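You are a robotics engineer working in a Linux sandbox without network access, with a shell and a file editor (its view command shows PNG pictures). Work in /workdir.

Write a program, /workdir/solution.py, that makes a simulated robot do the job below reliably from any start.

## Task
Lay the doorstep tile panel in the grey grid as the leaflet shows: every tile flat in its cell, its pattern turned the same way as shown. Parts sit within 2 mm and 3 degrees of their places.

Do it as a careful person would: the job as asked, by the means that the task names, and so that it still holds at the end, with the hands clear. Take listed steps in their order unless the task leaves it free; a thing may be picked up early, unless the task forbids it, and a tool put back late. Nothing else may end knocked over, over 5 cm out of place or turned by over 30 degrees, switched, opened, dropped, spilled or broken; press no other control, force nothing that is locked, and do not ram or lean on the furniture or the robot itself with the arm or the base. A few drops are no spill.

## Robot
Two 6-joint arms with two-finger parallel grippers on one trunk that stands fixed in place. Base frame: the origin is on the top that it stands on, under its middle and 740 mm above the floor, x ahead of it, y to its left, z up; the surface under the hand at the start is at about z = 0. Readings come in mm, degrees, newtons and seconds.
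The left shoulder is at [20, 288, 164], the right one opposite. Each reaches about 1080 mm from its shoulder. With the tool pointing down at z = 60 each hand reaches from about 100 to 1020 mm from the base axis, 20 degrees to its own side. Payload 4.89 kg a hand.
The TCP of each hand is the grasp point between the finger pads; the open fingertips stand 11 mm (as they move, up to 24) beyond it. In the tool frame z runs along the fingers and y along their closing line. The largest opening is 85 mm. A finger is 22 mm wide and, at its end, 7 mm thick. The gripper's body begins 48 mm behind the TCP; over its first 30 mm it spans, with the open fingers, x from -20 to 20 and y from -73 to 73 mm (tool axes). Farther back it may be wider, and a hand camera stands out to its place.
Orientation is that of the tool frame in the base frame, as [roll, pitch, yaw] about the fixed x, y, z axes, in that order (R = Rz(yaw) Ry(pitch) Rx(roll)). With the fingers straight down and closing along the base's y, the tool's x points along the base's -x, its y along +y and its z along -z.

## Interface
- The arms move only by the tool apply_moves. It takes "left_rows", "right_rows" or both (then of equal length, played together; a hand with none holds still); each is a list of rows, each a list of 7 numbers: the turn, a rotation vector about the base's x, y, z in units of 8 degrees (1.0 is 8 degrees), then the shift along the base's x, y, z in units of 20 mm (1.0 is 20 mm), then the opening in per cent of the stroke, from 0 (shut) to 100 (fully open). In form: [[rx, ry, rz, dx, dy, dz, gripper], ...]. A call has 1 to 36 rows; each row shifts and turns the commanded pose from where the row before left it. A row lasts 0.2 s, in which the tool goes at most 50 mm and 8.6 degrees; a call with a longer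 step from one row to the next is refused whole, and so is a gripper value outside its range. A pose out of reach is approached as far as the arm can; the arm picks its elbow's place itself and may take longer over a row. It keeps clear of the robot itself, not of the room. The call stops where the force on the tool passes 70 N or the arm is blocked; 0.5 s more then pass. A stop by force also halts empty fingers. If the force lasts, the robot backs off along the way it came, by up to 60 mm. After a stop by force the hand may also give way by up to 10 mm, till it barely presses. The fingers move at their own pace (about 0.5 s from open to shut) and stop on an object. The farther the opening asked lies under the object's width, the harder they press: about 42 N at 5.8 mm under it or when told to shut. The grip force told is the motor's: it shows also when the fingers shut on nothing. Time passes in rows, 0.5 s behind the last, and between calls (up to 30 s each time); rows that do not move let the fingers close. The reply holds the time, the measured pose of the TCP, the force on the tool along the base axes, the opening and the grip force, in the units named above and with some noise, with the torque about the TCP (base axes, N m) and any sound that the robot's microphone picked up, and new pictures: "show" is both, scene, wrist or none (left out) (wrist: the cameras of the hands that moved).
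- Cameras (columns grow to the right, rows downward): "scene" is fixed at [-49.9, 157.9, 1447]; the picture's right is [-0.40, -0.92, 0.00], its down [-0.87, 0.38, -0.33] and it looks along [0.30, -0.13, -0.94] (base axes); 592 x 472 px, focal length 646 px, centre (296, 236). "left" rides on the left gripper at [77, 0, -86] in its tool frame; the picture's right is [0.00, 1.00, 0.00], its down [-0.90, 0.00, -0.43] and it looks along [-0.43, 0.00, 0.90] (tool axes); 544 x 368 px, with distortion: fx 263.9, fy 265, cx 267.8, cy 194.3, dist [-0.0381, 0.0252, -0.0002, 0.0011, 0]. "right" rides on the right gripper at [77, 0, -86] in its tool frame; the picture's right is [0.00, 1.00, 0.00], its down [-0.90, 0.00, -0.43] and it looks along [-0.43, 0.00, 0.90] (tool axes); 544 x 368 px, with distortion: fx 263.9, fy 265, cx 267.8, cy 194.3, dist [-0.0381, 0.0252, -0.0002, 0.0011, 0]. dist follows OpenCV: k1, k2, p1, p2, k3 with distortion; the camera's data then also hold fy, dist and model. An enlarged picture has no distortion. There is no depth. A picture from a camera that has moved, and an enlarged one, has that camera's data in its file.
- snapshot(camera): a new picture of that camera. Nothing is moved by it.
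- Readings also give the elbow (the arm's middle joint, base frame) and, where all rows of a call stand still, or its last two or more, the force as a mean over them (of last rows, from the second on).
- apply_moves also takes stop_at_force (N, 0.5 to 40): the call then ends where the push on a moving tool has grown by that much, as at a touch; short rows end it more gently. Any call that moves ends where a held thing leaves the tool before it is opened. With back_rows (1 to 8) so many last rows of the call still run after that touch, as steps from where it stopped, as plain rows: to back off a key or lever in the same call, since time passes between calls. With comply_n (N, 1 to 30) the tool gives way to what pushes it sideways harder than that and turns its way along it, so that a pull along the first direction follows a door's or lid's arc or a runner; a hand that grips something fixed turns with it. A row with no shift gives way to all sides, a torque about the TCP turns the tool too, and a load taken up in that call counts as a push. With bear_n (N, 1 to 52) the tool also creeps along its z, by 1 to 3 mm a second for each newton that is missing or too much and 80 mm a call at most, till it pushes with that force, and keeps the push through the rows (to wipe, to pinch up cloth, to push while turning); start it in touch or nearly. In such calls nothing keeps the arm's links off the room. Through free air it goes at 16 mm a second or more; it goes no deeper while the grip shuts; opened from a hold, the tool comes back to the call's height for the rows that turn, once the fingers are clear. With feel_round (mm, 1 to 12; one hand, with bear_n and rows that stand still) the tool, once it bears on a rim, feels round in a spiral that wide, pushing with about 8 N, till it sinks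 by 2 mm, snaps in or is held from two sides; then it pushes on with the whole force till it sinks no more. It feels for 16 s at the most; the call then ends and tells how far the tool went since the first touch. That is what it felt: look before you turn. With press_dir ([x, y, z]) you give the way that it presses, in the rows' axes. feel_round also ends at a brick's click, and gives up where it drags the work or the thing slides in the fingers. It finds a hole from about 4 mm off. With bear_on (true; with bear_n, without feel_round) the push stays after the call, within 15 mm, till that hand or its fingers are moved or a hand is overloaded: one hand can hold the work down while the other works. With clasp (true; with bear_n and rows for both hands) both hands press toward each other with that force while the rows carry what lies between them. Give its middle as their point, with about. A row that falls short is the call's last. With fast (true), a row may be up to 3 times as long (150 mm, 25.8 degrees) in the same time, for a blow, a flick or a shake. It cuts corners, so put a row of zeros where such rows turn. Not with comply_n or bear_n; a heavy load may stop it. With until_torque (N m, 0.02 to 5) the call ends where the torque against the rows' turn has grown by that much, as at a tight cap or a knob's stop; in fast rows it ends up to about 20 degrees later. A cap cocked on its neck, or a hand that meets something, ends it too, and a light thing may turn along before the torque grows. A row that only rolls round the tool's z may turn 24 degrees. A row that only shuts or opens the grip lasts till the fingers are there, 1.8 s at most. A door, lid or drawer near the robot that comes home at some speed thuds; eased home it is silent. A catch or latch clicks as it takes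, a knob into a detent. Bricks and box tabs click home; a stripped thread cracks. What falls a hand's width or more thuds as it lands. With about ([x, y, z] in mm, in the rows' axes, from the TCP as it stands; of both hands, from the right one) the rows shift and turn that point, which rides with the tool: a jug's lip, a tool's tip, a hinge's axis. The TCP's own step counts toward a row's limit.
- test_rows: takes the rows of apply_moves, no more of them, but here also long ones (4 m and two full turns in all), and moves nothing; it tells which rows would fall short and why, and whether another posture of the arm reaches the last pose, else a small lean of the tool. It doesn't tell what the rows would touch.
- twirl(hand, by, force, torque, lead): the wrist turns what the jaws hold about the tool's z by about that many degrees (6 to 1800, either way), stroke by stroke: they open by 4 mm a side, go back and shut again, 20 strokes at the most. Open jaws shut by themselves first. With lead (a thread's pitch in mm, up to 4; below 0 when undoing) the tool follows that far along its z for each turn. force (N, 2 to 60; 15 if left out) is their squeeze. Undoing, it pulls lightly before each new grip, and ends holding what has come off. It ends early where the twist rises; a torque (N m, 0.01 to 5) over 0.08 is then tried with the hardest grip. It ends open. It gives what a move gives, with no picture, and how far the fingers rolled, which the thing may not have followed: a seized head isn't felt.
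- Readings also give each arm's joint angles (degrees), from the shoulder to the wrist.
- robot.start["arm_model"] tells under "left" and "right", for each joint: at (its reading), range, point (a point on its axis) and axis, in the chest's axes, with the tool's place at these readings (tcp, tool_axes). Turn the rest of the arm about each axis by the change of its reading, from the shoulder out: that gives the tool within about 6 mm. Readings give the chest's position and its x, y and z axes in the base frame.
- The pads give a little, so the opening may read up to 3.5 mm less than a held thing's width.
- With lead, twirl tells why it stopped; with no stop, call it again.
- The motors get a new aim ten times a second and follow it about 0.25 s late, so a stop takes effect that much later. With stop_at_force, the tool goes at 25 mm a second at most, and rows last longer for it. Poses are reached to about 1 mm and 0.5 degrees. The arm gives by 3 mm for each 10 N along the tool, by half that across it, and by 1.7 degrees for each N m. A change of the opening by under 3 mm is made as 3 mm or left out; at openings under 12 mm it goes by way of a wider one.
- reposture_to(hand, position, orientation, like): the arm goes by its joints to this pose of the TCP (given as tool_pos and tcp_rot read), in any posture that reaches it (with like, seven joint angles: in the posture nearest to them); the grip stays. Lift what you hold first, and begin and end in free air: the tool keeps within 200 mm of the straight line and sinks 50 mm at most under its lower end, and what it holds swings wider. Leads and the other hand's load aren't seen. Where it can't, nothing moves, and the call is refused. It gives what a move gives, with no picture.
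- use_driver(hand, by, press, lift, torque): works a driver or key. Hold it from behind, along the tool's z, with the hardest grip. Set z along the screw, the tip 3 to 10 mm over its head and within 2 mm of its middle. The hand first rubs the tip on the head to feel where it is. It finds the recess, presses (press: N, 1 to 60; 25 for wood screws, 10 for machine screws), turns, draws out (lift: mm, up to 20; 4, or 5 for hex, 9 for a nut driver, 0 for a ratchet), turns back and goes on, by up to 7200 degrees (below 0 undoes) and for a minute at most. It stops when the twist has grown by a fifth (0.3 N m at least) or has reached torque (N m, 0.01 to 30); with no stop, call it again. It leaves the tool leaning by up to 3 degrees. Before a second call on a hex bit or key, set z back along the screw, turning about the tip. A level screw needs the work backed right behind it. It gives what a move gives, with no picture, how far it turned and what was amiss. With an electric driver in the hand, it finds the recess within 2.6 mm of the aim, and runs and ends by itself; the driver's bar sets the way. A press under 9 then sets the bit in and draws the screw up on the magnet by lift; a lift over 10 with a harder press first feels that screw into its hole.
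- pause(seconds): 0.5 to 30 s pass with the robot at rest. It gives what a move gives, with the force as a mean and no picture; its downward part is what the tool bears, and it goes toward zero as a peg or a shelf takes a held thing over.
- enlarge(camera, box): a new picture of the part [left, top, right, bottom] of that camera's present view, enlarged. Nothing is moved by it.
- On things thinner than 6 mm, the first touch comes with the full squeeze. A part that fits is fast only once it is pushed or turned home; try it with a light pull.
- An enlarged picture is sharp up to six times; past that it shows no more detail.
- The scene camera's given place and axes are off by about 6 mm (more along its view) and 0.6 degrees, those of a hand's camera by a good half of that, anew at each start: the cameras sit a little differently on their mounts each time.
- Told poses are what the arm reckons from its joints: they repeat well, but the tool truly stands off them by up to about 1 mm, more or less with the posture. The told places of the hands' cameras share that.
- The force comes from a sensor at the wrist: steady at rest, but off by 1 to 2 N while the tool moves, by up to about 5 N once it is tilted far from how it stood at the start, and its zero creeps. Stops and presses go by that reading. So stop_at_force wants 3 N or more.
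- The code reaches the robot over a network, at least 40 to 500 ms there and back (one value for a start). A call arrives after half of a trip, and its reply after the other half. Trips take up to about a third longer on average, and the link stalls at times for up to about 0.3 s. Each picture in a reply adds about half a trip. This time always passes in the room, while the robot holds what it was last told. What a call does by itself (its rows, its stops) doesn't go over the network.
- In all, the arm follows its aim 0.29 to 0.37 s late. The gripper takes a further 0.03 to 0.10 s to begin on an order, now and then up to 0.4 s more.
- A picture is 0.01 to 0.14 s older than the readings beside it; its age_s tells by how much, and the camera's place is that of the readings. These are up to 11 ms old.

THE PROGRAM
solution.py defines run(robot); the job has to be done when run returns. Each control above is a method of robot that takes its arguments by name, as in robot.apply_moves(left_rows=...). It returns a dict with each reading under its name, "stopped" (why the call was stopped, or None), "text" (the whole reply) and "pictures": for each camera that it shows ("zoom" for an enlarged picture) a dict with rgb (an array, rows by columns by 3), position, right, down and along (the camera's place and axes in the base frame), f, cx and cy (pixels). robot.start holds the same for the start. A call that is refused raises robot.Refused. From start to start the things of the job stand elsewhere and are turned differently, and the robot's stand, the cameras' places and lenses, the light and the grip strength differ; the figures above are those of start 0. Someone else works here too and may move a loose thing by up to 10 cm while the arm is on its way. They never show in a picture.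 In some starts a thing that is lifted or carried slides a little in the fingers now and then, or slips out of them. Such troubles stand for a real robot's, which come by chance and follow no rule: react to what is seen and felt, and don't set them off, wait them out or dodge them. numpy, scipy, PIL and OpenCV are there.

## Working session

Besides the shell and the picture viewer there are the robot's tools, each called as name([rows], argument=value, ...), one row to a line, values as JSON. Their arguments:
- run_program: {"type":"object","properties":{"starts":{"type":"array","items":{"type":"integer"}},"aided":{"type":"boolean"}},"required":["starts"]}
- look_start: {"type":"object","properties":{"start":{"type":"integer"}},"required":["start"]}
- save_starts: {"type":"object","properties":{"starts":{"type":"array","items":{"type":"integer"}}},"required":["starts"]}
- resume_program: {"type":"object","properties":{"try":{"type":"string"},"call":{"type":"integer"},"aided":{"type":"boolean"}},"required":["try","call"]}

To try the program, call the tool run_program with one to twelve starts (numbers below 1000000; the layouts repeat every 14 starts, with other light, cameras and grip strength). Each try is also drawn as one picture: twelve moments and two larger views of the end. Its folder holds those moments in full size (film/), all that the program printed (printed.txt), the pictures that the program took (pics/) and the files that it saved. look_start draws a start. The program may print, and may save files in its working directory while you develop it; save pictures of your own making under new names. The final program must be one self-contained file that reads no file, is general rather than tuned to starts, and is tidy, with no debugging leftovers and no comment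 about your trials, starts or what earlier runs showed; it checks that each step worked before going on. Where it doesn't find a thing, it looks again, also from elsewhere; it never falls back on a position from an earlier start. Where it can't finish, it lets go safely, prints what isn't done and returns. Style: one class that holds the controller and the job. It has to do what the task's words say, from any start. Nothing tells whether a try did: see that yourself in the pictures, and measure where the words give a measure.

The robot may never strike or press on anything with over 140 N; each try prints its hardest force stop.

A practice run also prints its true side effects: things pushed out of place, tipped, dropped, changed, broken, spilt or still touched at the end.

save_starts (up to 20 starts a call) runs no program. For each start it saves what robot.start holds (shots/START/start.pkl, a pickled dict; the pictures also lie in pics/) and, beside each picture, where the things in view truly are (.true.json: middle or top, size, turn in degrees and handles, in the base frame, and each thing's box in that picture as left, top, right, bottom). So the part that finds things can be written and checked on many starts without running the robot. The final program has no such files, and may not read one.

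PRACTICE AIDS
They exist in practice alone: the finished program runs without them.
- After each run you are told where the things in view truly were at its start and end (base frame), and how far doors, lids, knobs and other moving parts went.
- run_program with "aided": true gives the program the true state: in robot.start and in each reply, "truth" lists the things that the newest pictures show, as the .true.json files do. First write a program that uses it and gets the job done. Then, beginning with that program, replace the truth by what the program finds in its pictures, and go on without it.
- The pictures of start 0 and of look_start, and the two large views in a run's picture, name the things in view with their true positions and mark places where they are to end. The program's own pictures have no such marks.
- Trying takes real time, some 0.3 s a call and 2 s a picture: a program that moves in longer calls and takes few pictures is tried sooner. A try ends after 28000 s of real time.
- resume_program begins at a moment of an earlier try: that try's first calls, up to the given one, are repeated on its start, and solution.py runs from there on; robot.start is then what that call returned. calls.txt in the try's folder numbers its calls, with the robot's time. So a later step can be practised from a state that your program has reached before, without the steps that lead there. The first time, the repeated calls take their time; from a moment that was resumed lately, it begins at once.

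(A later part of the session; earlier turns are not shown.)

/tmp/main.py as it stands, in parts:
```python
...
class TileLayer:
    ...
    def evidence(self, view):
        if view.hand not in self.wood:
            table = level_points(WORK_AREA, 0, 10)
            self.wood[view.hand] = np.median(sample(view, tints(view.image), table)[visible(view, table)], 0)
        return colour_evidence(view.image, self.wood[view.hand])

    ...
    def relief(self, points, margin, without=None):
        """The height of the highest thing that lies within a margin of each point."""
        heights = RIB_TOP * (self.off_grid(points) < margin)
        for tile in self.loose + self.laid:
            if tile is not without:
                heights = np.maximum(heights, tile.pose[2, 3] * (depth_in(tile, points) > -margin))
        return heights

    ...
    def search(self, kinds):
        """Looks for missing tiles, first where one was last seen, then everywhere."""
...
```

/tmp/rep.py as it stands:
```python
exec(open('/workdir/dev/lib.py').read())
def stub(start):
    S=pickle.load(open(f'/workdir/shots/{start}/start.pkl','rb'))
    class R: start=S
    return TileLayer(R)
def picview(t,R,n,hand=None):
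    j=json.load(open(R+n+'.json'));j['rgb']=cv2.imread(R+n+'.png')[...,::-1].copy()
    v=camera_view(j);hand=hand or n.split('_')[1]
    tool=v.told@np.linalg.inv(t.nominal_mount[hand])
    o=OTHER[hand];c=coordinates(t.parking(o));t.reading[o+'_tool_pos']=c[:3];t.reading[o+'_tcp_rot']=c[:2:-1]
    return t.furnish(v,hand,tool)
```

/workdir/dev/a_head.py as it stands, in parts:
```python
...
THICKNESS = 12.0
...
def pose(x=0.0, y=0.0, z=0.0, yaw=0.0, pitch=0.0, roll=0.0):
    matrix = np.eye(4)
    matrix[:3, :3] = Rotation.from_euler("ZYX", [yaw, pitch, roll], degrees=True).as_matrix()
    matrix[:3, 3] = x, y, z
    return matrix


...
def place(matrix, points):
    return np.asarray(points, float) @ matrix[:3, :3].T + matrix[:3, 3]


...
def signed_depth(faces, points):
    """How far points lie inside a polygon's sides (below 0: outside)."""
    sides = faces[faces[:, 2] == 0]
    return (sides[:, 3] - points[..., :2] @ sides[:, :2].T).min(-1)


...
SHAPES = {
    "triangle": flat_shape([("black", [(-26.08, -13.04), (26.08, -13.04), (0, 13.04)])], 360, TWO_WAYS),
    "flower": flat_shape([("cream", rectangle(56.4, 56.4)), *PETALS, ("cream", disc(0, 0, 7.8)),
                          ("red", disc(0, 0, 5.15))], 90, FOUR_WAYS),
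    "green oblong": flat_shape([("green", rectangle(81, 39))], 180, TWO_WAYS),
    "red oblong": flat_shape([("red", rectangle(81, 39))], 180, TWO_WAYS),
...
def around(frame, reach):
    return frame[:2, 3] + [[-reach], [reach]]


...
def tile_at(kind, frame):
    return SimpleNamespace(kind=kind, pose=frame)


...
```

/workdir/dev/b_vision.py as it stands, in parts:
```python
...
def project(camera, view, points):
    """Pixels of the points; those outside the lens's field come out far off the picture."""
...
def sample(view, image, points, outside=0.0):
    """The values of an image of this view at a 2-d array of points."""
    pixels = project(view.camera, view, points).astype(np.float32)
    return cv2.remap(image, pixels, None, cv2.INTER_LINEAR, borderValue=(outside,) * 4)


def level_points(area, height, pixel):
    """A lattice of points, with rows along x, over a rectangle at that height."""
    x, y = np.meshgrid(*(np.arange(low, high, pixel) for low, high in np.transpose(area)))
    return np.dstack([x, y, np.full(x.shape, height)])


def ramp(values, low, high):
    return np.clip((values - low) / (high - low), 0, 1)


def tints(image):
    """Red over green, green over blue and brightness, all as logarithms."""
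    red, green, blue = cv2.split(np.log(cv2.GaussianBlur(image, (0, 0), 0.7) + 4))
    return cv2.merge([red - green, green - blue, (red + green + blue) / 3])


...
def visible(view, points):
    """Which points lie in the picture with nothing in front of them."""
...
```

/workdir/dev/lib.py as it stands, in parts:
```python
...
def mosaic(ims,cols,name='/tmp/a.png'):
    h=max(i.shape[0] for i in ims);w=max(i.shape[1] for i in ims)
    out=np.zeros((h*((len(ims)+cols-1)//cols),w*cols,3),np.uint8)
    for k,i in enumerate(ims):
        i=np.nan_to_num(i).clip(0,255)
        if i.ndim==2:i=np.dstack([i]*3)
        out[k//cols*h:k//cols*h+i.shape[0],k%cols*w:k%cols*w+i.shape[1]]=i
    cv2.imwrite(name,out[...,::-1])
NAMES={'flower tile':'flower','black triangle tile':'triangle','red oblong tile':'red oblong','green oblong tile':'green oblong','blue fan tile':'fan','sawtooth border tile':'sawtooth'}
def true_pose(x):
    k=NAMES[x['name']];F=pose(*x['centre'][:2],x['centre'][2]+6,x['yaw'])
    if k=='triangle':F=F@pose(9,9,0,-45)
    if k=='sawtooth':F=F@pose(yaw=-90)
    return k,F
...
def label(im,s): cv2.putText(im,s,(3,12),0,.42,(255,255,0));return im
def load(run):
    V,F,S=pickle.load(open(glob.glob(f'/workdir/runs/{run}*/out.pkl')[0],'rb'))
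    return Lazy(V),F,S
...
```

run_program(starts=[28,31,36,44], aided=true)

```text
start 28: the program ran to its end; ended at 1013 s after 730 calls; force stops 0; side effects: none; picture: runs/029_start28/film.png
truly, at the start (base frame, mm): flower tile middle [448.0, -173.0, 6.0], turned 124.0 degrees; black triangle tile middle [254.0, 168.0, 6.0], turned 3.0 degrees; black triangle tile middle [96.0, 4.0, 6.0], turned -117.0 degrees; black triangle tile middle [137.0, -128.0, 6.0], turned 13.0 degrees; black triangle tile middle [126.0, -269.0, 6.0], turned 156.0 degrees; red oblong tile middle [179.0, -23.0, 6.0], turned 51.0 degrees; green oblong tile middle [253.0, -217.0, 6.0], turned -29.0 degrees; red oblong tile middle [390.0, -399.0, 6.0], turned -19.0 degrees; blue fan tile middle [484.0, 74.0, 6.0], turned -117.0 degrees; blue fan tile middle [502.0, 360.0, 6.0], turned 3.0 degrees; blue fan tile middle [473.0, -298.0, 6.0], turned 19.0 degrees; blue fan tile middle [434.0, 224.0, 6.0], turned -170.0 degrees; sawtooth border tile middle [326.0, -317.0, 6.0], turned -91.0 degrees; sawtooth border tile middle [353.0, 225.0, 6.0], turned -14.0 degrees; leaflet middle [653.0, -28.0, 133.0], turned -90.0 degrees
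truly, at the end (base frame, mm): flower tile middle [448.0, -173.0, 6.0], turned 124.0 degrees; black triangle tile middle [428.0, -48.0, 6.0], turned -67.0 degrees; black triangle tile middle [209.0, -74.0, 18.0], turned 91.0 degrees; black triangle tile middle [452.0, -54.0, 6.0], turned 62.0 degrees; black triangle tile middle [265.0, 142.0, 6.0], turned -142.0 degrees; red oblong tile middle [179.0, -23.0, 6.0], turned 51.0 degrees; green oblong tile middle [253.0, -219.0, 6.0], turned -28.0 degrees; red oblong tile middle [390.0, -399.0, 6.0], turned -19.0 degrees; blue fan tile middle [484.0, 74.0, 6.0], turned -117.0 degrees; blue fan tile middle [502.0, 360.0, 6.0], turned 3.0 degrees; blue fan tile middle [434.0, 224.0, 6.0], turned -170.0 degrees; sawtooth border tile middle [310.0, -171.0, 6.0], turned -92.0 degrees; sawtooth border tile middle [316.0, 121.0, 17.0], turned -83.0 degrees; leaflet middle [653.0, -28.0, 133.0], turned -90.0 degrees
Lost hold of a tile (triangle on edge).
Lost hold of a tile (triangle on edge).

start 31: the program ran to its end; ended at 533 s after 329 calls; force stops 0; side effects: none; picture: runs/029_start31/film.png
truly, at the start (base frame, mm): flower tile middle [405.0, -247.0, 6.0], turned 55.0 degrees; black triangle tile middle [8.0, 240.0, 6.0], turned -54.0 degrees; black triangle tile middle [117.0, 74.0, 6.0], turned -107.0 degrees; black triangle tile middle [187.0, -173.0, 6.0], turned -156.0 degrees; black triangle tile middle [21.0, -169.0, 6.0], turned -46.0 degrees; red oblong tile middle [-15.0, 122.0, 6.0], turned -63.0 degrees; green oblong tile middle [289.0, -188.0, 6.0], turned -26.0 degrees; red oblong tile middle [389.0, -371.0, 6.0], turned 18.0 degrees; blue fan tile middle [408.0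, -24.0, 6.0], turned -79.0 degrees; blue fan tile middle [415.0, 135.0, 6.0], turned 138.0 degrees; blue fan tile middle [200.0, -349.0, 6.0], turned -36.0 degrees; blue fan tile middle [461.0, 384.0, 6.0], turned 57.0 degrees; sawtooth border tile middle [142.0, -282.0, 6.0], turned 83.0 degrees; sawtooth border tile middle [369.0, 341.0, 6.0], turned -2.0 degrees; leaflet middle [570.0, 28.0, 133.0], turned -91.0 degrees
truly, at the end (base frame, mm): flower tile middle [405.0, -247.0, 6.0], turned 55.0 degrees; black triangle tile middle [329.0, 177.0, 24.0], turned 67.0 degrees; black triangle tile middle [222.0, -109.0, 6.0], turned -53.0 degrees; black triangle tile middle [167.0, 4.0, 18.0], turned 89.0 degrees; black triangle tile middle [161.0, -32.0, 12.0], turned 8.0 degrees; red oblong tile middle [-15.0, 122.0, 6.0], turned -63.0 degrees; green oblong tile middle [289.0, -188.0, 6.0], turned -26.0 degrees; red oblong tile middle [389.0, -371.0, 6.0], turned 18.0 degrees; green oblong tile middle [194.0, 436.0, 6.0], turned 76.0 degrees; blue fan tile middle [415.0, 135.0, 6.0], turned 138.0 degrees; blue fan tile middle [200.0, -349.0, 6.0], turned -36.0 degrees; sawtooth border tile middle [142.0, -282.0, 6.0], turned 83.0 degrees; sawtooth border tile middle [282.0, 204.0, 6.0], turned 91.0 degrees; leaflet middle [570.0, 28.0, 133.0], turned -91.0 degrees
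Lost hold of a tile (triangle on edge).

start 36: the program ran to its end; ended at 435 s after 303 calls; force stops 0; side effects: none; picture: runs/029_start36/film.png
truly, at the start (base frame, mm): flower tile middle [444.0, -179.0, 6.0], turned 149.0 degrees; black triangle tile middle [71.0, 296.0, 6.0], turned 22.0 degrees; black triangle tile middle [468.0, 88.0, 6.0], turned 92.0 degrees; black triangle tile middle [193.0, 4.0, 6.0], turned 90.0 degrees; red oblong tile middle [117.0, 93.0, 6.0], turned 158.0 degrees; green oblong tile middle [233.0, -145.0, 6.0], turned -150.0 degrees; red oblong tile middle [273.0, -263.0, 6.0], turned 41.0 degrees; green oblong tile middle [330.0, 257.0, 6.0], turned 115.0 degrees; blue fan tile middle [474.0, 466.0, 6.0], turned -69.0 degrees; blue fan tile middle [172.0, 173.0, 6.0], turned -4.0 degrees; blue fan tile middle [466.0, -71.0, 6.0], turned 12.0 degrees; blue fan tile middle [444.0, 258.0, 6.0], turned -20.0 degrees; sawtooth border tile middle [354.0, -394.0, 6.0], turned 92.0 degrees; leaflet middle [637.0, 55.0, 133.0], turned -85.0 degrees
truly, at the end (base frame, mm): flower tile middle [444.0, -179.0, 6.0], turned 149.0 degrees; black triangle tile middle [390.0, 226.0, 6.0], turned 58.0 degrees; black triangle tile middle [469.0, 93.0, 18.0], turned 6.0 degrees; black triangle tile middle [175.0, 88.0, 18.0], turned -156.0 degrees; red oblong tile middle [115.0, 93.0, 6.0], turned 159.0 degrees; green oblong tile middle [233.0, -145.0, 6.0], turned -150.0 degrees; red oblong tile middle [273.0, -263.0, 6.0], turned 41.0 degrees; green oblong tile middle [330.0, 257.0, 6.0], turned 115.0 degrees; blue fan tile middle [474.0, 466.0, 6.0], turned -69.0 degrees; blue fan tile middle [466.0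, -71.0, 6.0], turned 12.0 degrees; blue fan tile middle [444.0, 258.0, 6.0], turned -20.0 degrees; sawtooth border tile middle [201.0, 46.0, 11.0], turned 171.0 degrees; sawtooth border tile middle [431.0, 54.0, 13.0], turned -180.0 degrees; leaflet middle [637.0, 55.0, 133.0], turned -85.0 degrees
Lost hold of a tile (triangle).

start 44: the program ran to its end; ended at 505 s after 356 calls; force stops 0; side effects: none; picture: runs/029_start44/film.png
truly, at the start (base frame, mm): flower tile middle [201.0, -390.0, 6.0], turned -58.0 degrees; black triangle tile middle [153.0, -41.0, 6.0], turned -76.0 degrees; black triangle tile middle [167.0, 56.0, 6.0], turned -127.0 degrees; black triangle tile middle [422.0, -274.0, 6.0], turned 174.0 degrees; black triangle tile middle [236.0, -293.0, 6.0], turned -94.0 degrees; green oblong tile middle [93.0, -142.0, 6.0], turned 26.0 degrees; red oblong tile middle [509.0, -446.0, 6.0], turned -171.0 degrees; green oblong tile middle [255.0, 354.0, 6.0], turned -158.0 degrees; blue fan tile middle [467.0, -87.0, 6.0], turned 64.0 degrees; blue fan tile middle [581.0, 185.0, 6.0], turned 165.0 degrees; blue fan tile middle [31.0, -231.0, 6.0], turned -58.0 degrees; blue fan tile middle [480.0, -165.0, 6.0], turned 52.0 degrees; sawtooth border tile middle [329.0, -500.0, 6.0], turned 84.0 degrees; sawtooth border tile middle [243.0, 186.0, 6.0], turned -121.0 degrees; leaflet middle [636.0, -84.0, 133.0], turned -90.0 degrees
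truly, at the end (base frame, mm): flower tile middle [201.0, -390.0, 6.0], turned -58.0 degrees; black triangle tile middle [202.0, -173.0, 18.0], turned 95.0 degrees; black triangle tile middle [366.0, 45.0, 1.0], turned -172.0 degrees; black triangle tile middle [205.0, -34.0, 6.0], turned -140.0 degrees; black triangle tile middle [290.0, -237.0, 15.0], turned 178.0 degrees; red oblong tile middle [326.0, 78.0, 6.0], turned 14.0 degrees; green oblong tile middle [93.0, -142.0, 6.0], turned 26.0 degrees; red oblong tile middle [509.0, -446.0, 6.0], turned -171.0 degrees; blue fan tile middle [467.0, -87.0, 6.0], turned 64.0 degrees; blue fan tile middle [581.0, 185.0, 6.0], turned 165.0 degrees; blue fan tile middle [31.0, -231.0, 6.0], turned -58.0 degrees; blue fan tile middle [480.0, -165.0, 6.0], turned 52.0 degrees; sawtooth border tile middle [330.0, -478.0, 6.0], turned 84.0 degrees; sawtooth border tile middle [248.0, 206.0, 6.0], turned -134.0 degrees; leaflet middle [636.0, -84.0, 133.0], turned -90.0 degrees
Lost hold of a tile (sawtooth).
Lost hold of a tile (triangle on edge).
Lost hold of a tile (sawtooth).
```

```bash
cd /workdir; for s in 28 31 36 44; do echo == $s; grep -E "RESULT|= find_standing|= lift|= stage|STOP|Error" runs/029_start$s/log.txt | awk '/RESULT drop/{d=1} {print}' | grep -vE "= lift True.* w 2[0-9]" | cut -c1-210; done
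```

```text
== 28
 114  151.1  RESULT drop triangle 210 tilt 90 [437.0, -56.0, 1.0] 106.0
 138  176.4   = find_standing None [558.8 -69.2 193.7 179.9 -19.9   0.1] w 34.0 [-1.0, -1.5, 0.0] (18s)
 141  179.5  RESULT after triangle moved 0 [(90, [437.0, -56.0, 1.0])]
 159  207.7  RESULT drop triangle 330 tilt 44 [416.0, -44.0, 17.0] -87.0
 182  230.8   = find_standing {kind=triangle on edge pose=[425.23 -44.94  12.    96.     0.     0.  ]} [ 546.6 -153.1  193.6  134.9  -20.2    0.1] w 34.0 [-0.7, -0.7, -0.3] (18s)
 188  242.8   = lift False [425.5 -45.9 103.9  95.6  -0.2  -0.1] w 20.0 [-0.1, 0.1, 0.0] (3s)
 191  244.4  RESULT after triangle moved 76 [(0, [428.0, -48.0, 6.0]), (180, [452.0, -54.0, 6.0])]
 206  269.4  = stage None [ 330.4 -280.7   96.9   44.6   -0.1    0.3] w 33.5 [-0.4, -0.2, 0.0] (7s)
 220  290.7  = stage None [ 140.9 -136.    85.6  110.2   30.     0.1] w 34.0 [-0.7, -1.0, 0.9] (7s)
 236  309.8  RESULT drop triangle 150 tilt 14 [268.0, 139.0, 6.0] -147.0
 251  333.5  = stage None [350.2 258.8  96.5  76.2  -0.1   0.5] w 33.5 [-0.2, 0.3, 0.0] (7s)
 266  357.2  = stage None [154.2 -92.2  87.   17.9  29.8   0.1] w 34.0 [-1.2, -1.1, -0.2] (7s)
 284  385.2  RESULT drop sawtooth 180 tilt 180 [309.0, -171.0, 6.0] -93.0
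 302  413.9  RESULT drop sawtooth 0 tilt 16 [310.0, -136.0, 16.0] -87.0
 327  448.3  RESULT drop triangle 330 tilt 90 [209.0, -74.0, 18.0] 91.0
 348  465.8   = find_standing {kind=triangle on edge pose=[441.07 -44.59  24.    36.     0.     0.  ]} [ 356.7  -51.   193.4 -179.9  -20.1   -0.1] w 34.0 [-1.0, -1.1, -0.1] (13s)
 354  480.5   = lift False [440.5 -45.4 113.8  36.1   0.3   0.1] w 20.0 [0.2, -0.1, -0.3] (3s)
 357  482.2  RESULT after triangle moved 172 [(0, [428.0, -48.0, 6.0]), (180, [452.0, -54.0, 6.0])]
 375  505.1  = stage None [ 309.  -296.3   97.1    3.1   -0.2   -0.3] w 33.5 [0.1, 0.1, -0.3] (7s)
 397  541.3  RESULT drop sawtooth 180 tilt 16 [314.0, -136.0, 16.0] 92.0
 420  576.5  = stage None [ 327.6 -258.2   96.5 -132.4    0.     0.1] w 33.5 [-0.1, 0.2, -0.2] (14s)
 434  597.3  = stage None [ 330.  -300.8   97.5 -131.9   -0.1    0. ] w 33.5 [-0.4, 0.2, -0.2] (7s)
 454  631.5  RESULT drop sawtooth 0 tilt 8 [327.0, 130.0, 14.0] 89.0
 475  657.0  = stage None [308.6 180.   95.6 179.4   0.2  -0.2] w 33.5 [-0.5, 0.1, 0.3] (7s)
 493  680.2  RESULT drop sawtooth 0 tilt 1 [316.0, 118.0, 18.0] 92.0
 515  708.3  = stage None [ 310.4  179.6   91.  -178.    -0.1   -0.3] w 33.2 [-0.2, 0.2, -0.1] (7s)
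 531  729.7  RESULT drop sawtooth 180 tilt 15 [306.0, -138.0, 16.0] 94.0
 553  763.2  = stage None [ 340.9 -285.    96.6 -130.7   14.9    0.4] w 33.2 [0.1, 0.6, 0.1] (15s)
 571  793.9  RESULT drop sawtooth 0 tilt 1 [317.0, 113.0, 18.0] 92.0
 594  824.2  = stage None [ 310.8  180.    90.4 -178.     0.1   -0.2] w 33.2 [0.1, 0.2, 0.2] (7s)
 610  845.9  RESULT drop sawtooth 180 tilt 13 [307.0, -139.0, 15.0] 93.0
 632  879.8  = stage None [ 342.4 -287.    96.7 -132.    14.8   -0.2] w 33.2 [0.7, 0.6, 0.2] (14s)
 649  908.1  RESULT drop sawtooth 0 tilt 8 [329.0, 127.0, 14.0] 94.0
 670  933.4  = stage None [ 309.3  181.1   96.7 -175.1    0.3    0.1] w 33.5 [0.1, 0.7, 0.6] (7s)
 687  959.7  RESULT drop sawtooth 180 tilt 13 [314.0, 121.0, 17.0] -83.0
 708  985.9  = stage None [310.1 179.6  89.1   5.7   0.   -0.2] w 33.2 [-0.3, 0.1, 0.5] (6s)
 726 1009.1  RESULT drop sawtooth 180 tilt 15 [316.0, 121.0, 17.0] -83.0
== 31
 110  179.5  RESULT drop sawtooth 180 tilt 180 [282.0, 204.0, 6.0] 91.0
 126  204.4  RESULT drop triangle 90 tilt 0 [149.0, 18.0, 6.0] -110.0
 142  231.3  = stage None [140.1 -96.   91.1  24.6  15.    0.1] w 35.0 [0.2, -1.5, -0.2] (8s)
 160  259.2  RESULT drop triangle 30 tilt 90 [157.0, 20.0, 18.0] 92.0
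 180  290.2   = find_standing None [126.   11.2 193.7  89.9 -20.   -0.2] w 85.0 [0.2, -1.5, -0.5] (20s)
 183  294.1  RESULT after triangle moved 0 [(0, [117.0, 74.0, 6.0]), (90, [157.0, 20.0, 18.0])]
 198  318.9  = stage None [139.2 105.4  91.5  27.7  15.   -0.3] w 35.0 [-0.3, 0.2, -1.2] (7s)
 214  345.5  RESULT drop triangle 180 tilt 180 [222.0, -109.0, 6.0] -53.0
 228  371.1  = stage None [128.9 129.7  90.9 -98.9  14.7  -0.2] w 35.0 [0.2, -0.9, -0.7] (7s)
 244  401.1  RESULT drop triangle 90 tilt 90 [329.0, 177.0, 24.0] 67.0
 268  429.2   = find_standing None [387.3 101.1 193.  134.7 -19.8  -0.1] w 35.0 [0.2, -0.8, -1.5] (20s)
 271  433.3  RESULT after triangle moved 0 [(90, [329.0, 177.0, 24.0])]
 287  465.0  = stage None [ 130.6 -130.    91.1   88.8   14.9   -0.1] w 35.0 [-0.5, -0.9, -0.1] (7s)
 303  487.1  RESULT drop triangle 210 tilt 90 [167.0, 4.0, 18.0] 89.0
 320  516.2   = find_standing {kind=triangle on edge pose=[ 221.95 -116.87   12.    168.      0.      0.  ]} [117.1 -59.8 193.8  45.1 -19.7  -0.1] w 35.0 [0.9, -1.9, -0.6] (18s)
 326  530.5   = lift False [ 222.3 -116.5  102.   -12.     0.     0.1] w 20.5 [0.3, -0.5, -0.5] (3s)
 329  532.7  RESULT after triangle moved 125 [(180, [222.0, -109.0, 6.0])]
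== 36
 114  157.7  RESULT drop triangle 90 tilt 90 [194.0, 89.0, 18.0] 146.0
 137  188.3   = find_standing None [201.1 -19.1 192.9  90.  -20.1  -0.1] w 85.0 [0.3, 0.3, -0.3] (20s)
 140  191.7  RESULT after triangle moved 0 [(90, [194.0, 89.0, 18.0])]
 157  226.1  RESULT drop sawtooth 0 tilt 28 [201.0, 46.0, 11.0] 171.0
 177  254.9  RESULT drop triangle 90 tilt 90 [449.0, 95.0, 18.0] -39.0
 201  276.3   = find_standing None [483.8 -21.8 193.3 135.  -20.    0. ] w 33.9 [0.3, -1.2, -0.7] (16s)
 204  279.8  RESULT after triangle moved 0 [(90, [449.0, 95.0, 18.0])]
 219  310.4  = stage None [ 340.8  293.1   78.7 -137.2   45.1    0.5] w 34.7 [-0.3, 1.7, -0.1] (8s)
 231  324.8  STOP stopped in row 6 (left hand): the held thing left the tool; the commanded pose is now the measured one
 235  332.4  = stage None [ 450.   179.7  120.6 -141.7    0.3    0.2] w 33.9 [-0.6, -0.1, -0.6] (3s)
 257  373.8  = stage None [369.8 369.6  91.5 -89.4  15.2   0.4] w 33.1 [-0.1, 0.1, -1.3] (8s)
 275  403.3  RESULT drop sawtooth 180 tilt 90 [431.0, 54.0, 13.0] -180.0
 300  431.6   = find_standing {kind=sawtooth on edge pose=[551.81 -18.21  12.    95.62   0.     0.  ]} [464.  -14.9 193.4 135.2 -20.   -0.1] w 33.5 [0.6, -0.8, -0.3] (19s)
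 303  435.2  RESULT after sawtooth moved 0 [(90, [431.0, 54.0, 13.0])]
== 44
 123  165.8  RESULT drop triangle 150 tilt 28 [204.0, -172.0, 6.0] -59.0
 138  185.3   STOP stopped in row 4 (right hand): the held thing left the tool; the commanded pose is now the measured one
 140  190.2  = stage None [ 328.7 -459.9  125.4   -5.3   -0.1   -0.2] w 32.8 [-0.4, 0.4, -0.4] (3s)
 159  217.5  = stage None [ 193.7 -130.2   94.2   81.6   14.8   -0.1] w 34.0 [0.0, -0.1, -0.6] (6s)
 178  241.2  RESULT drop triangle 60 tilt 90 [202.0, -173.0, 18.0] 95.0
 196  259.4   = find_standing {kind=triangle on edge pose=[ 407.42 -268.86   24.     84.      0.      0.  ]} [ 321.2 -149.5  193.8  179.7  -20.1    0.1] w 34.8 [0.2, -0.2, -1.1] (13s)
 202  273.5   = lift False [ 408.2 -269.5  114.6   84.    -0.1    0.3] w 19.6 [0.5, 0.0, -0.3] (3s)
 205  275.4  RESULT after triangle moved 210 [(0, [422.0, -274.0, 6.0])]
 222  300.9  RESULT drop triangle 180 tilt 180 [205.0, -34.0, 6.0] -140.0
 238  329.9  = stage None [249.5 220.1  90.6 -31.7  -0.2   0.3] w 33.2 [0.1, -0.5, -0.1] (7s)
 249  347.1  STOP stopped in row 4 (left hand): the held thing left the tool; the commanded pose is now the measured one
 253  354.0  = stage None [249.7 218.8 125.6 120.8  -0.4  -0.1] w 33.2 [0.0, -0.2, 0.1] (3s)
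 272  389.0  RESULT drop triangle 90 tilt 24 [365.0, -252.0, 13.0] -46.0
 293  419.1  RESULT drop triangle 210 tilt 90 [366.0, 45.0, 1.0] -172.0
 316  450.2   = find_standing None [343.7 -58.4 194.1  89.9 -20.   -0.2] w 33.2 [-1.1, -0.2, -0.9] (20s)
 319  453.6  RESULT after triangle moved 0 [(90, [366.0, 45.0, 1.0])]
 336  481.8  = stage None [ 336.9 -313.7   91.2   42.3   14.7   -0. ] w 34.8 [-0.1, -0.2, -1.1] (6s)
 352  502.0  RESULT drop triangle 330 tilt 33 [290.0, -237.0, 15.0] 178.0
```

```bash
cd /workdir/dev; cat > /tmp/ex.py <<'E'
exec(open('/tmp/rep.py').read())
import re
out=[]
for r in sorted(glob.glob('/workdir/runs/029_*')+glob.glob('/workdir/runs/03[0-9]_*')):
    try: V,F,S=load(r.split('/')[-1])
    except Exception: continue
    cur=None
    for l in open(r+'/log.txt'):
        if 'RESULT drop' in l: last=l
        if re.search(r'\d\s+find_standing',l): cur=[];kind=l.split()[-1]
        elif '= find_standing' in l:
            p=np.array(eval(re.search(r'\[.*\]',last).group()))
            views=[V[i] for i in cur];T={}
            for v in views:
                for x in v.truth or []: T[x['name'],tuple(x['centre'])]=x
                v.image=v.image.astype(np.uint8)
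            loose=[tile_at(*true_pose(x)) for x in T.values() if x['name'] in NAMES and x['tilt']<40]
            out.append(SimpleNamespace(run=r[-11:],p=p,kind=kind,views=views,truth=[x for x in T.values() if x['name'] in NAMES and x['tilt']>=40],S=dict(site=S['site'],wood=S['wood'],laid=[],loose=loose)));cur=None
        elif cur is not None and 'look v' in l: cur.append(int(l.split('look v')[1]))
pickle.dump(out,open('/tmp/cases2.pkl','wb'))
ims=[]
for i,c in enumerate(out):
    print(i,c.run,c.kind,c.p,len(c.views))
    for k in range(8):
        if k<len(c.views):
            v=c.views[k];px=project(v.camera,v,c.p*(1,1,0)+(0,0,12));s=1.6 if c.kind=='triangle' else .8
            ims.append(label(cv2.warpAffine(v.image,np.array([[s,0,55-s*px[0]],[0,s,55-s*px[1]]]),(110,110),flags=cv2.INTER_CUBIC),str(i)))
        else: ims.append(np.zeros((110,110,3)))
mosaic(ims[:16*8],16)
E
python3 /tmp/ex.py
```

```text
0 029_start28 triangle [437. -56.   1.] 8
1 029_start28 triangle [416. -44.  17.] 7
2 029_start28 triangle [209. -74.  18.] 7
3 029_start31 triangle [157.  20.  18.] 6
4 029_start31 triangle [329. 177.  24.] 8
5 029_start31 triangle [167.   4.  18.] 5
6 029_start36 triangle [194.  89.  18.] 7
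7 029_start36 triangle [449.  95.  18.] 8
8 029_start36 sawtooth [431.  54.  13.] 8
9 029_start44 triangle [ 202. -173.   18.] 6
10 029_start44 triangle [366.  45.   1.] 7
```

View /tmp/a.png

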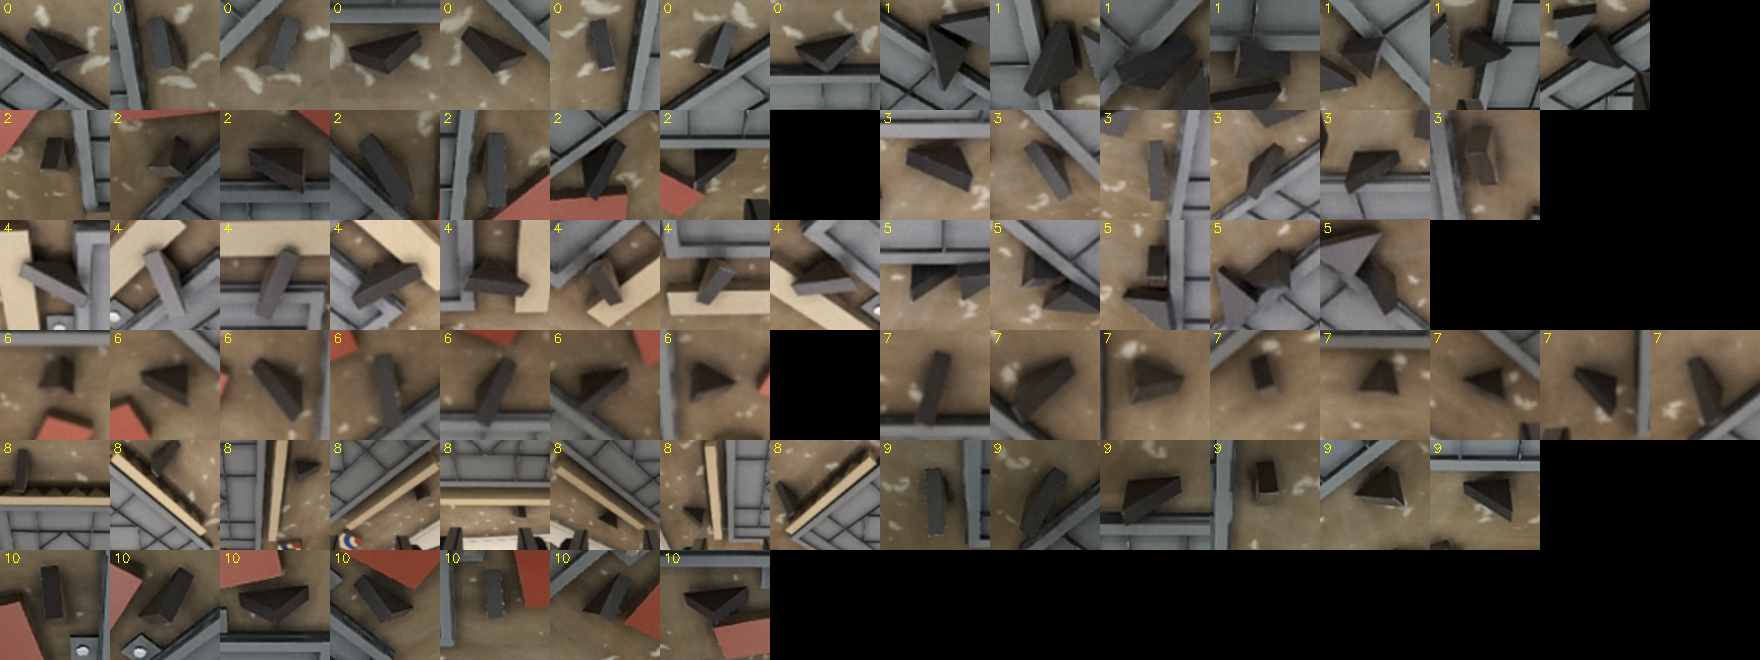

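```bash
cd /workdir/dev; cat > /tmp/st2.py <<'E'
exec(open('/tmp/rep.py').read())
C=pickle.load(open('/tmp/cases2.pkl','rb'))
t=stub(71)
def setup(c):
    S=c.S
    t.site,t.wood,t.laid,t.loose=S['site'],S['wood'],S['laid'],S['loose']
    return [SimpleNamespace(**{**vars(v),'image':v.image.astype(np.float32)}) for v in c.views]
def light(v):
    tint=tints(v.image);wood=t.wood[v.hand]
    bare=np.linalg.norm(tint[...,:2]-wood[:2],axis=-1)<0.06
    if bare.mean()>.05: wood=np.median(tint[bare],0)
    return (tint[...,2]-wood[2]).astype(np.float32)
def occ(views,kind,area,h,pixel=2,lo=-.1,hi=-.35):
    points=level_points(area,0.,pixel)
    points[...,2]=t.relief(points,0)+h
    L=[]
    for v in views:
        e=(ramp(light(v),lo,hi) if kind=='triangle' else t.evidence(v)['cream']).astype(np.float32)
        L.append(np.where(visible(v,points),sample(v,e,points),np.nan))
    return points,np.array(L)
if __name__=='__main__':
    import warnings;warnings.simplefilter('ignore')
    ims=[]
    for i,c in enumerate(C):
        views=setup(c)
        for h in ((5,10,15) if c.kind=='triangle' else (20,25,30)):
            P,L=occ(views,c.kind,around(pose(*c.p),90),h)
            im=ramp(np.nanmean(L,0),.5,1)*255
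            im=cv2.resize(np.dstack([im,im,np.maximum(im,P[...,2]*5-5*h)]).astype(np.float32),None,fx=2,fy=2)
            ims.append(label(np.nan_to_num(im).astype(np.uint8).copy(),f'{i} h{h}'))
    mosaic(ims,9)
E
python3 /tmp/st2.py
```

```text
(no output)
```

View /tmp/a.png

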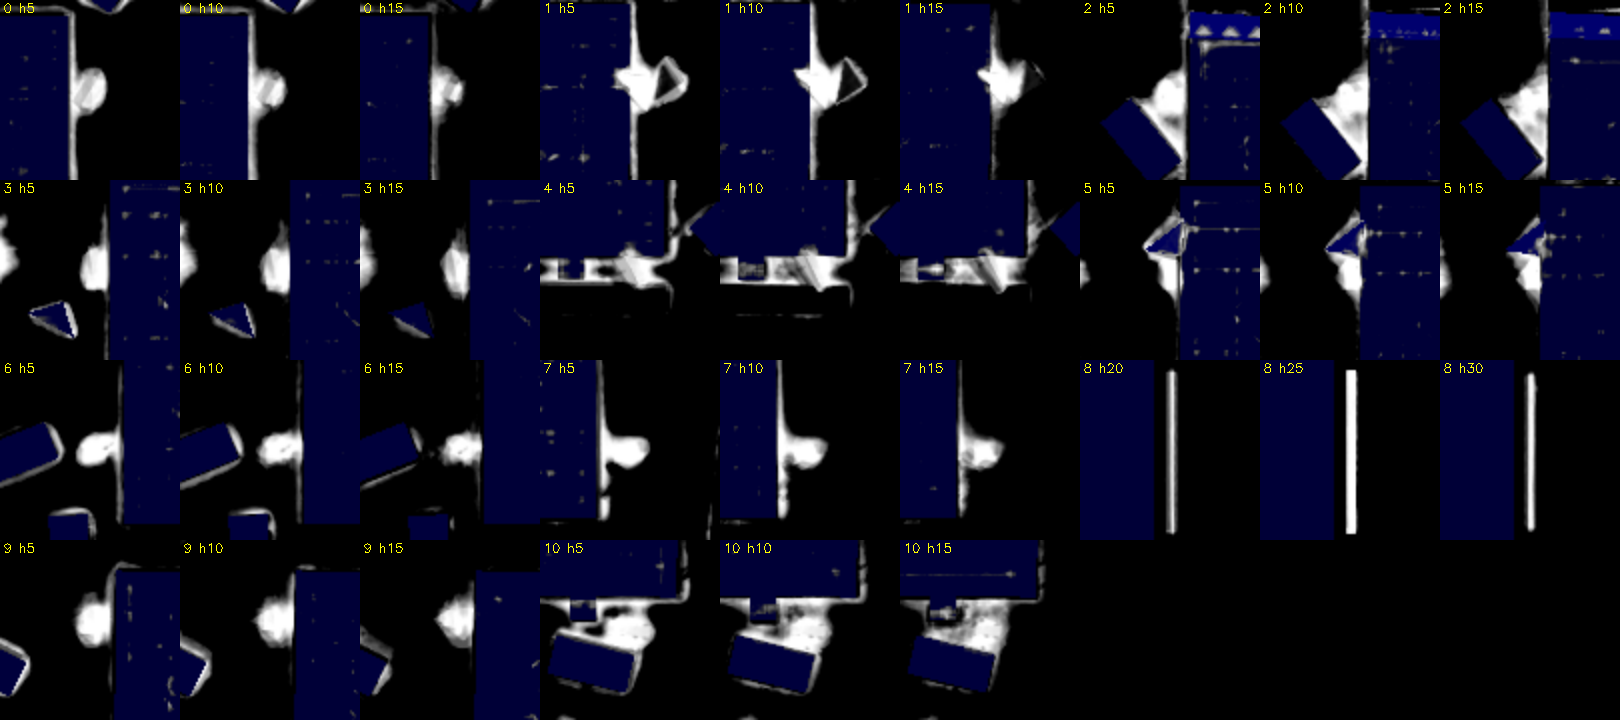

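```bash
cd /workdir/dev; cat > /tmp/st3.py <<'E'
exec(open('/tmp/st2.py').read().split("if __name__")[0])
import warnings;warnings.simplefilter('ignore')
def rel(v):
    tint=tints(v.image);wood=t.wood[v.hand]
    bare=np.linalg.norm(tint[...,:2]-wood[:2],axis=-1)<0.06
    if bare.mean()>.05: wood=np.median(tint[bare],0)
    return (tint-wood).astype(np.float32)
ims=[]
for i,c in enumerate(C):
    if c.kind!='triangle':continue
    views=setup(c);P=level_points(around(pose(*c.p),60),0.,1.5);P[...,2]=t.relief(P,0)+9
    R=np.array([np.where(visible(v,P)[...,None],sample(v,rel(v),P),np.nan) for v in views])
    pale=-(R[...,0]*.48+R[...,1]*.88)
    for name,E in (('pale',ramp(pale,0.0,.12)),('pale*dark',ramp(pale,0.0,.12)*ramp(R[...,2],0,-.2)),('p2',ramp(pale,0.03,.15)*ramp(R[...,2],.1,-.15))):
        im=ramp(np.nanmean(E,0),.3,1)*255
        im=cv2.resize(np.dstack([im,im,np.maximum(im,P[...,2]*5-45)]).astype(np.float32),None,fx=2,fy=2)
        ims.append(label(np.nan_to_num(im).astype(np.uint8).copy(),f'{i} {name}'))
mosaic(ims,9)
E
python3 /tmp/st3.py
```

```text
(no output)
```

View /tmp/a.png

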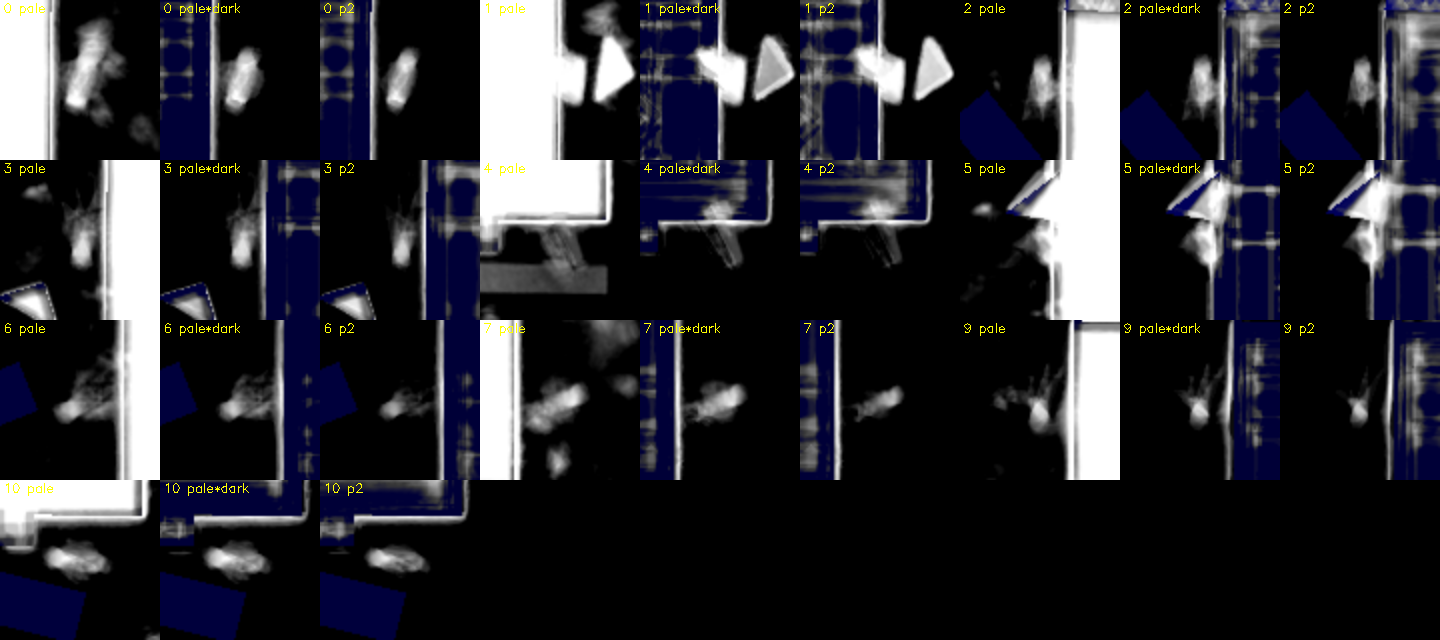

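```bash
cd /workdir/dev; cat > /tmp/st4.py <<'E'
exec(open('/tmp/st2.py').read().split("if __name__")[0])
def stances(kind):
    out={}
    for nx,ny,_,off in SHAPES[kind].faces[:-2]:
        F=pose(z=off,roll=90)@pose(z=THICKNESS/2,yaw=-90-np.degrees(np.arctan2(ny,nx)))
        top=place(F,SHAPES[kind].corners)[:,2].max()
        if top<60: out[round(top)]=F
    return list(out.values())
def search(views,kind,area,pixel=1.5,c0=.05,low=10,step=3,dbg=False):
    shape=SHAPES[kind];size=int(shape.radius/pixel)+8
    sl=[]
    for v in views:
        l=cv2.GaussianBlur(np.log(v.image+8),(0,0),.6)
        g=np.linalg.norm(np.dstack([cv2.Sobel(l,-1,dx,1-dx)/8 for dx in(1,0)]),axis=-1)
        sl.append((g/(g+c0)).astype(np.float32))
    P0=level_points(area,0.,pixel);rel=t.relief(P0,2)
    seen=[cv2.resize(visible(v,P0[::4,::4]+(0,0,20)).astype(np.float32),P0.shape[1::-1]) for v in views]
    @functools.cache
    def G(h):
        P=P0+(0,0,h)
        return np.pad(sum(s*sample(v,g,P) for v,g,s in zip(views,sl,seen))/np.maximum(sum(seen),3)*(h>rel+2),size)
    H,W=P0.shape[:2]
    def mean(pts):
        return sum(G(int(round(z/step)*step))[int(round(y/pixel))+size:,int(round(x/pixel))+size:][:H,:W] for x,y,z in pts)/len(pts)
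    rim=shape.points[signed_depth(shape.faces,shape.points)<.1]
    res=[]
    for F in stances(kind):
        up=rim[place(F,rim)[:,2]>low]
        up=up[::max(len(up)//14,1)]
        for base in (0,6,11):
            for yaw in np.arange(0,360,10 if kind=='triangle' else 3):
                T=pose(z=base,yaw=yaw)@F
                e=[mean(place(T,up-(0,0,d))) for d in(0,12)]
                s=(np.minimum(*e)+(e[0]+e[1])/2)/2-mean(place(T,up-(0,0,6)))
                r,c=np.unravel_index(s.argmax(),s.shape);res.append((s.max(),*P0[r,c,:2],base,yaw,place(F,shape.corners)[:,2].max(),pose(*P0[r,c])@T))
    res.sort(key=lambda r:-r[0])
    other=[r for r in res if np.hypot(r[1]-res[0][1],r[2]-res[0][2])>35]
    return res[0],other[0] if other else (0,)*7
if __name__=='__main__':
  ims=[]
  for i,c in enumerate(C):
    views=setup(c);t0=time.time()
    r,o=search(views,c.kind,around(pose(*c.p),130))
    print(i,c.kind,c.p,np.array(r[:6]),'| other',np.array(o[:3]),'%.1fs'%(time.time()-t0))
    for v in views[:6:2]:
        px=project(v.camera,v,c.p*(1,1,0)+(0,0,12));s=2.4 if c.kind=='triangle' else 1;M=np.array([[s,0,80-s*px[0]],[0,s,80-s*px[1]]])
        im=cv2.warpAffine(v.image,M,(160,160),flags=cv2.INTER_CUBIC).clip(0,255).astype(np.uint8)
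        for d in(0,12):
            q=project(v.camera,v,place(r[6],SHAPES[c.kind].corners-(0,0,d)));q=np.c_[q,np.ones(len(q))]@M.T
            cv2.polylines(im,[(q*16).astype(np.int32)],True,(0,255,0),1,cv2.LINE_AA,4)
        ims.append(label(im,str(i)))
  mosaic(ims,9)
E
python3 /tmp/st4.py
```

```text
0 triangle [437. -56.   1.] [  0.33 437.5  -57.     0.   100.    26.08] | other [  0.18 413.5  -84.  ] 0.4s
1 triangle [416. -44.  17.] [  0.24 404.5   75.     0.    90.    26.08] | other [   0.18  461.5  -163.5 ] 0.4s
2 triangle [209. -74.  18.] [   0.28  229.   -145.5     0.     90.     36.88] | other [  0.27 209.5  -66.  ] 0.4s
3 triangle [157.  20.  18.] [  0.3  157.5   11.5    0.    90.    36.88] | other [  0.19 177.   -24.5 ] 0.4s
4 triangle [329. 177.  24.] [  0.3  328.   176.     6.   240.    26.08] | other [  0.25 350.5  204.5 ] 0.4s
5 triangle [167.   4.  18.] [  0.29 149.5  -22.5    0.   150.    26.08] | other [  0.22 179.5  -55.5 ] 0.3s
6 triangle [194.  89.  18.] [  0.2  202.    85.     0.   150.    36.88] | other [  0.16 229.    44.5 ] 0.4s
7 triangle [449.  95.  18.] [  0.26 553.    11.5    6.   270.    26.08] | other [  0.23 554.5  179.5 ] 0.4s
8 sawtooth [431.  54.  13.] [  0.58 431.5   56.     0.   270.    25.  ] | other [  0.34 433.     9.5 ] 0.4s
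9 triangle [ 202. -173.   18.] [   0.27  202.5  -181.5     0.     90.     36.88] | other [   0.22  229.5  -123.  ] 0.4s
10 triangle [366.  45.   1.] [  0.31 365.    45.5    0.    10.    26.08] | other [  0.19 348.5    8.  ] 0.4s
```

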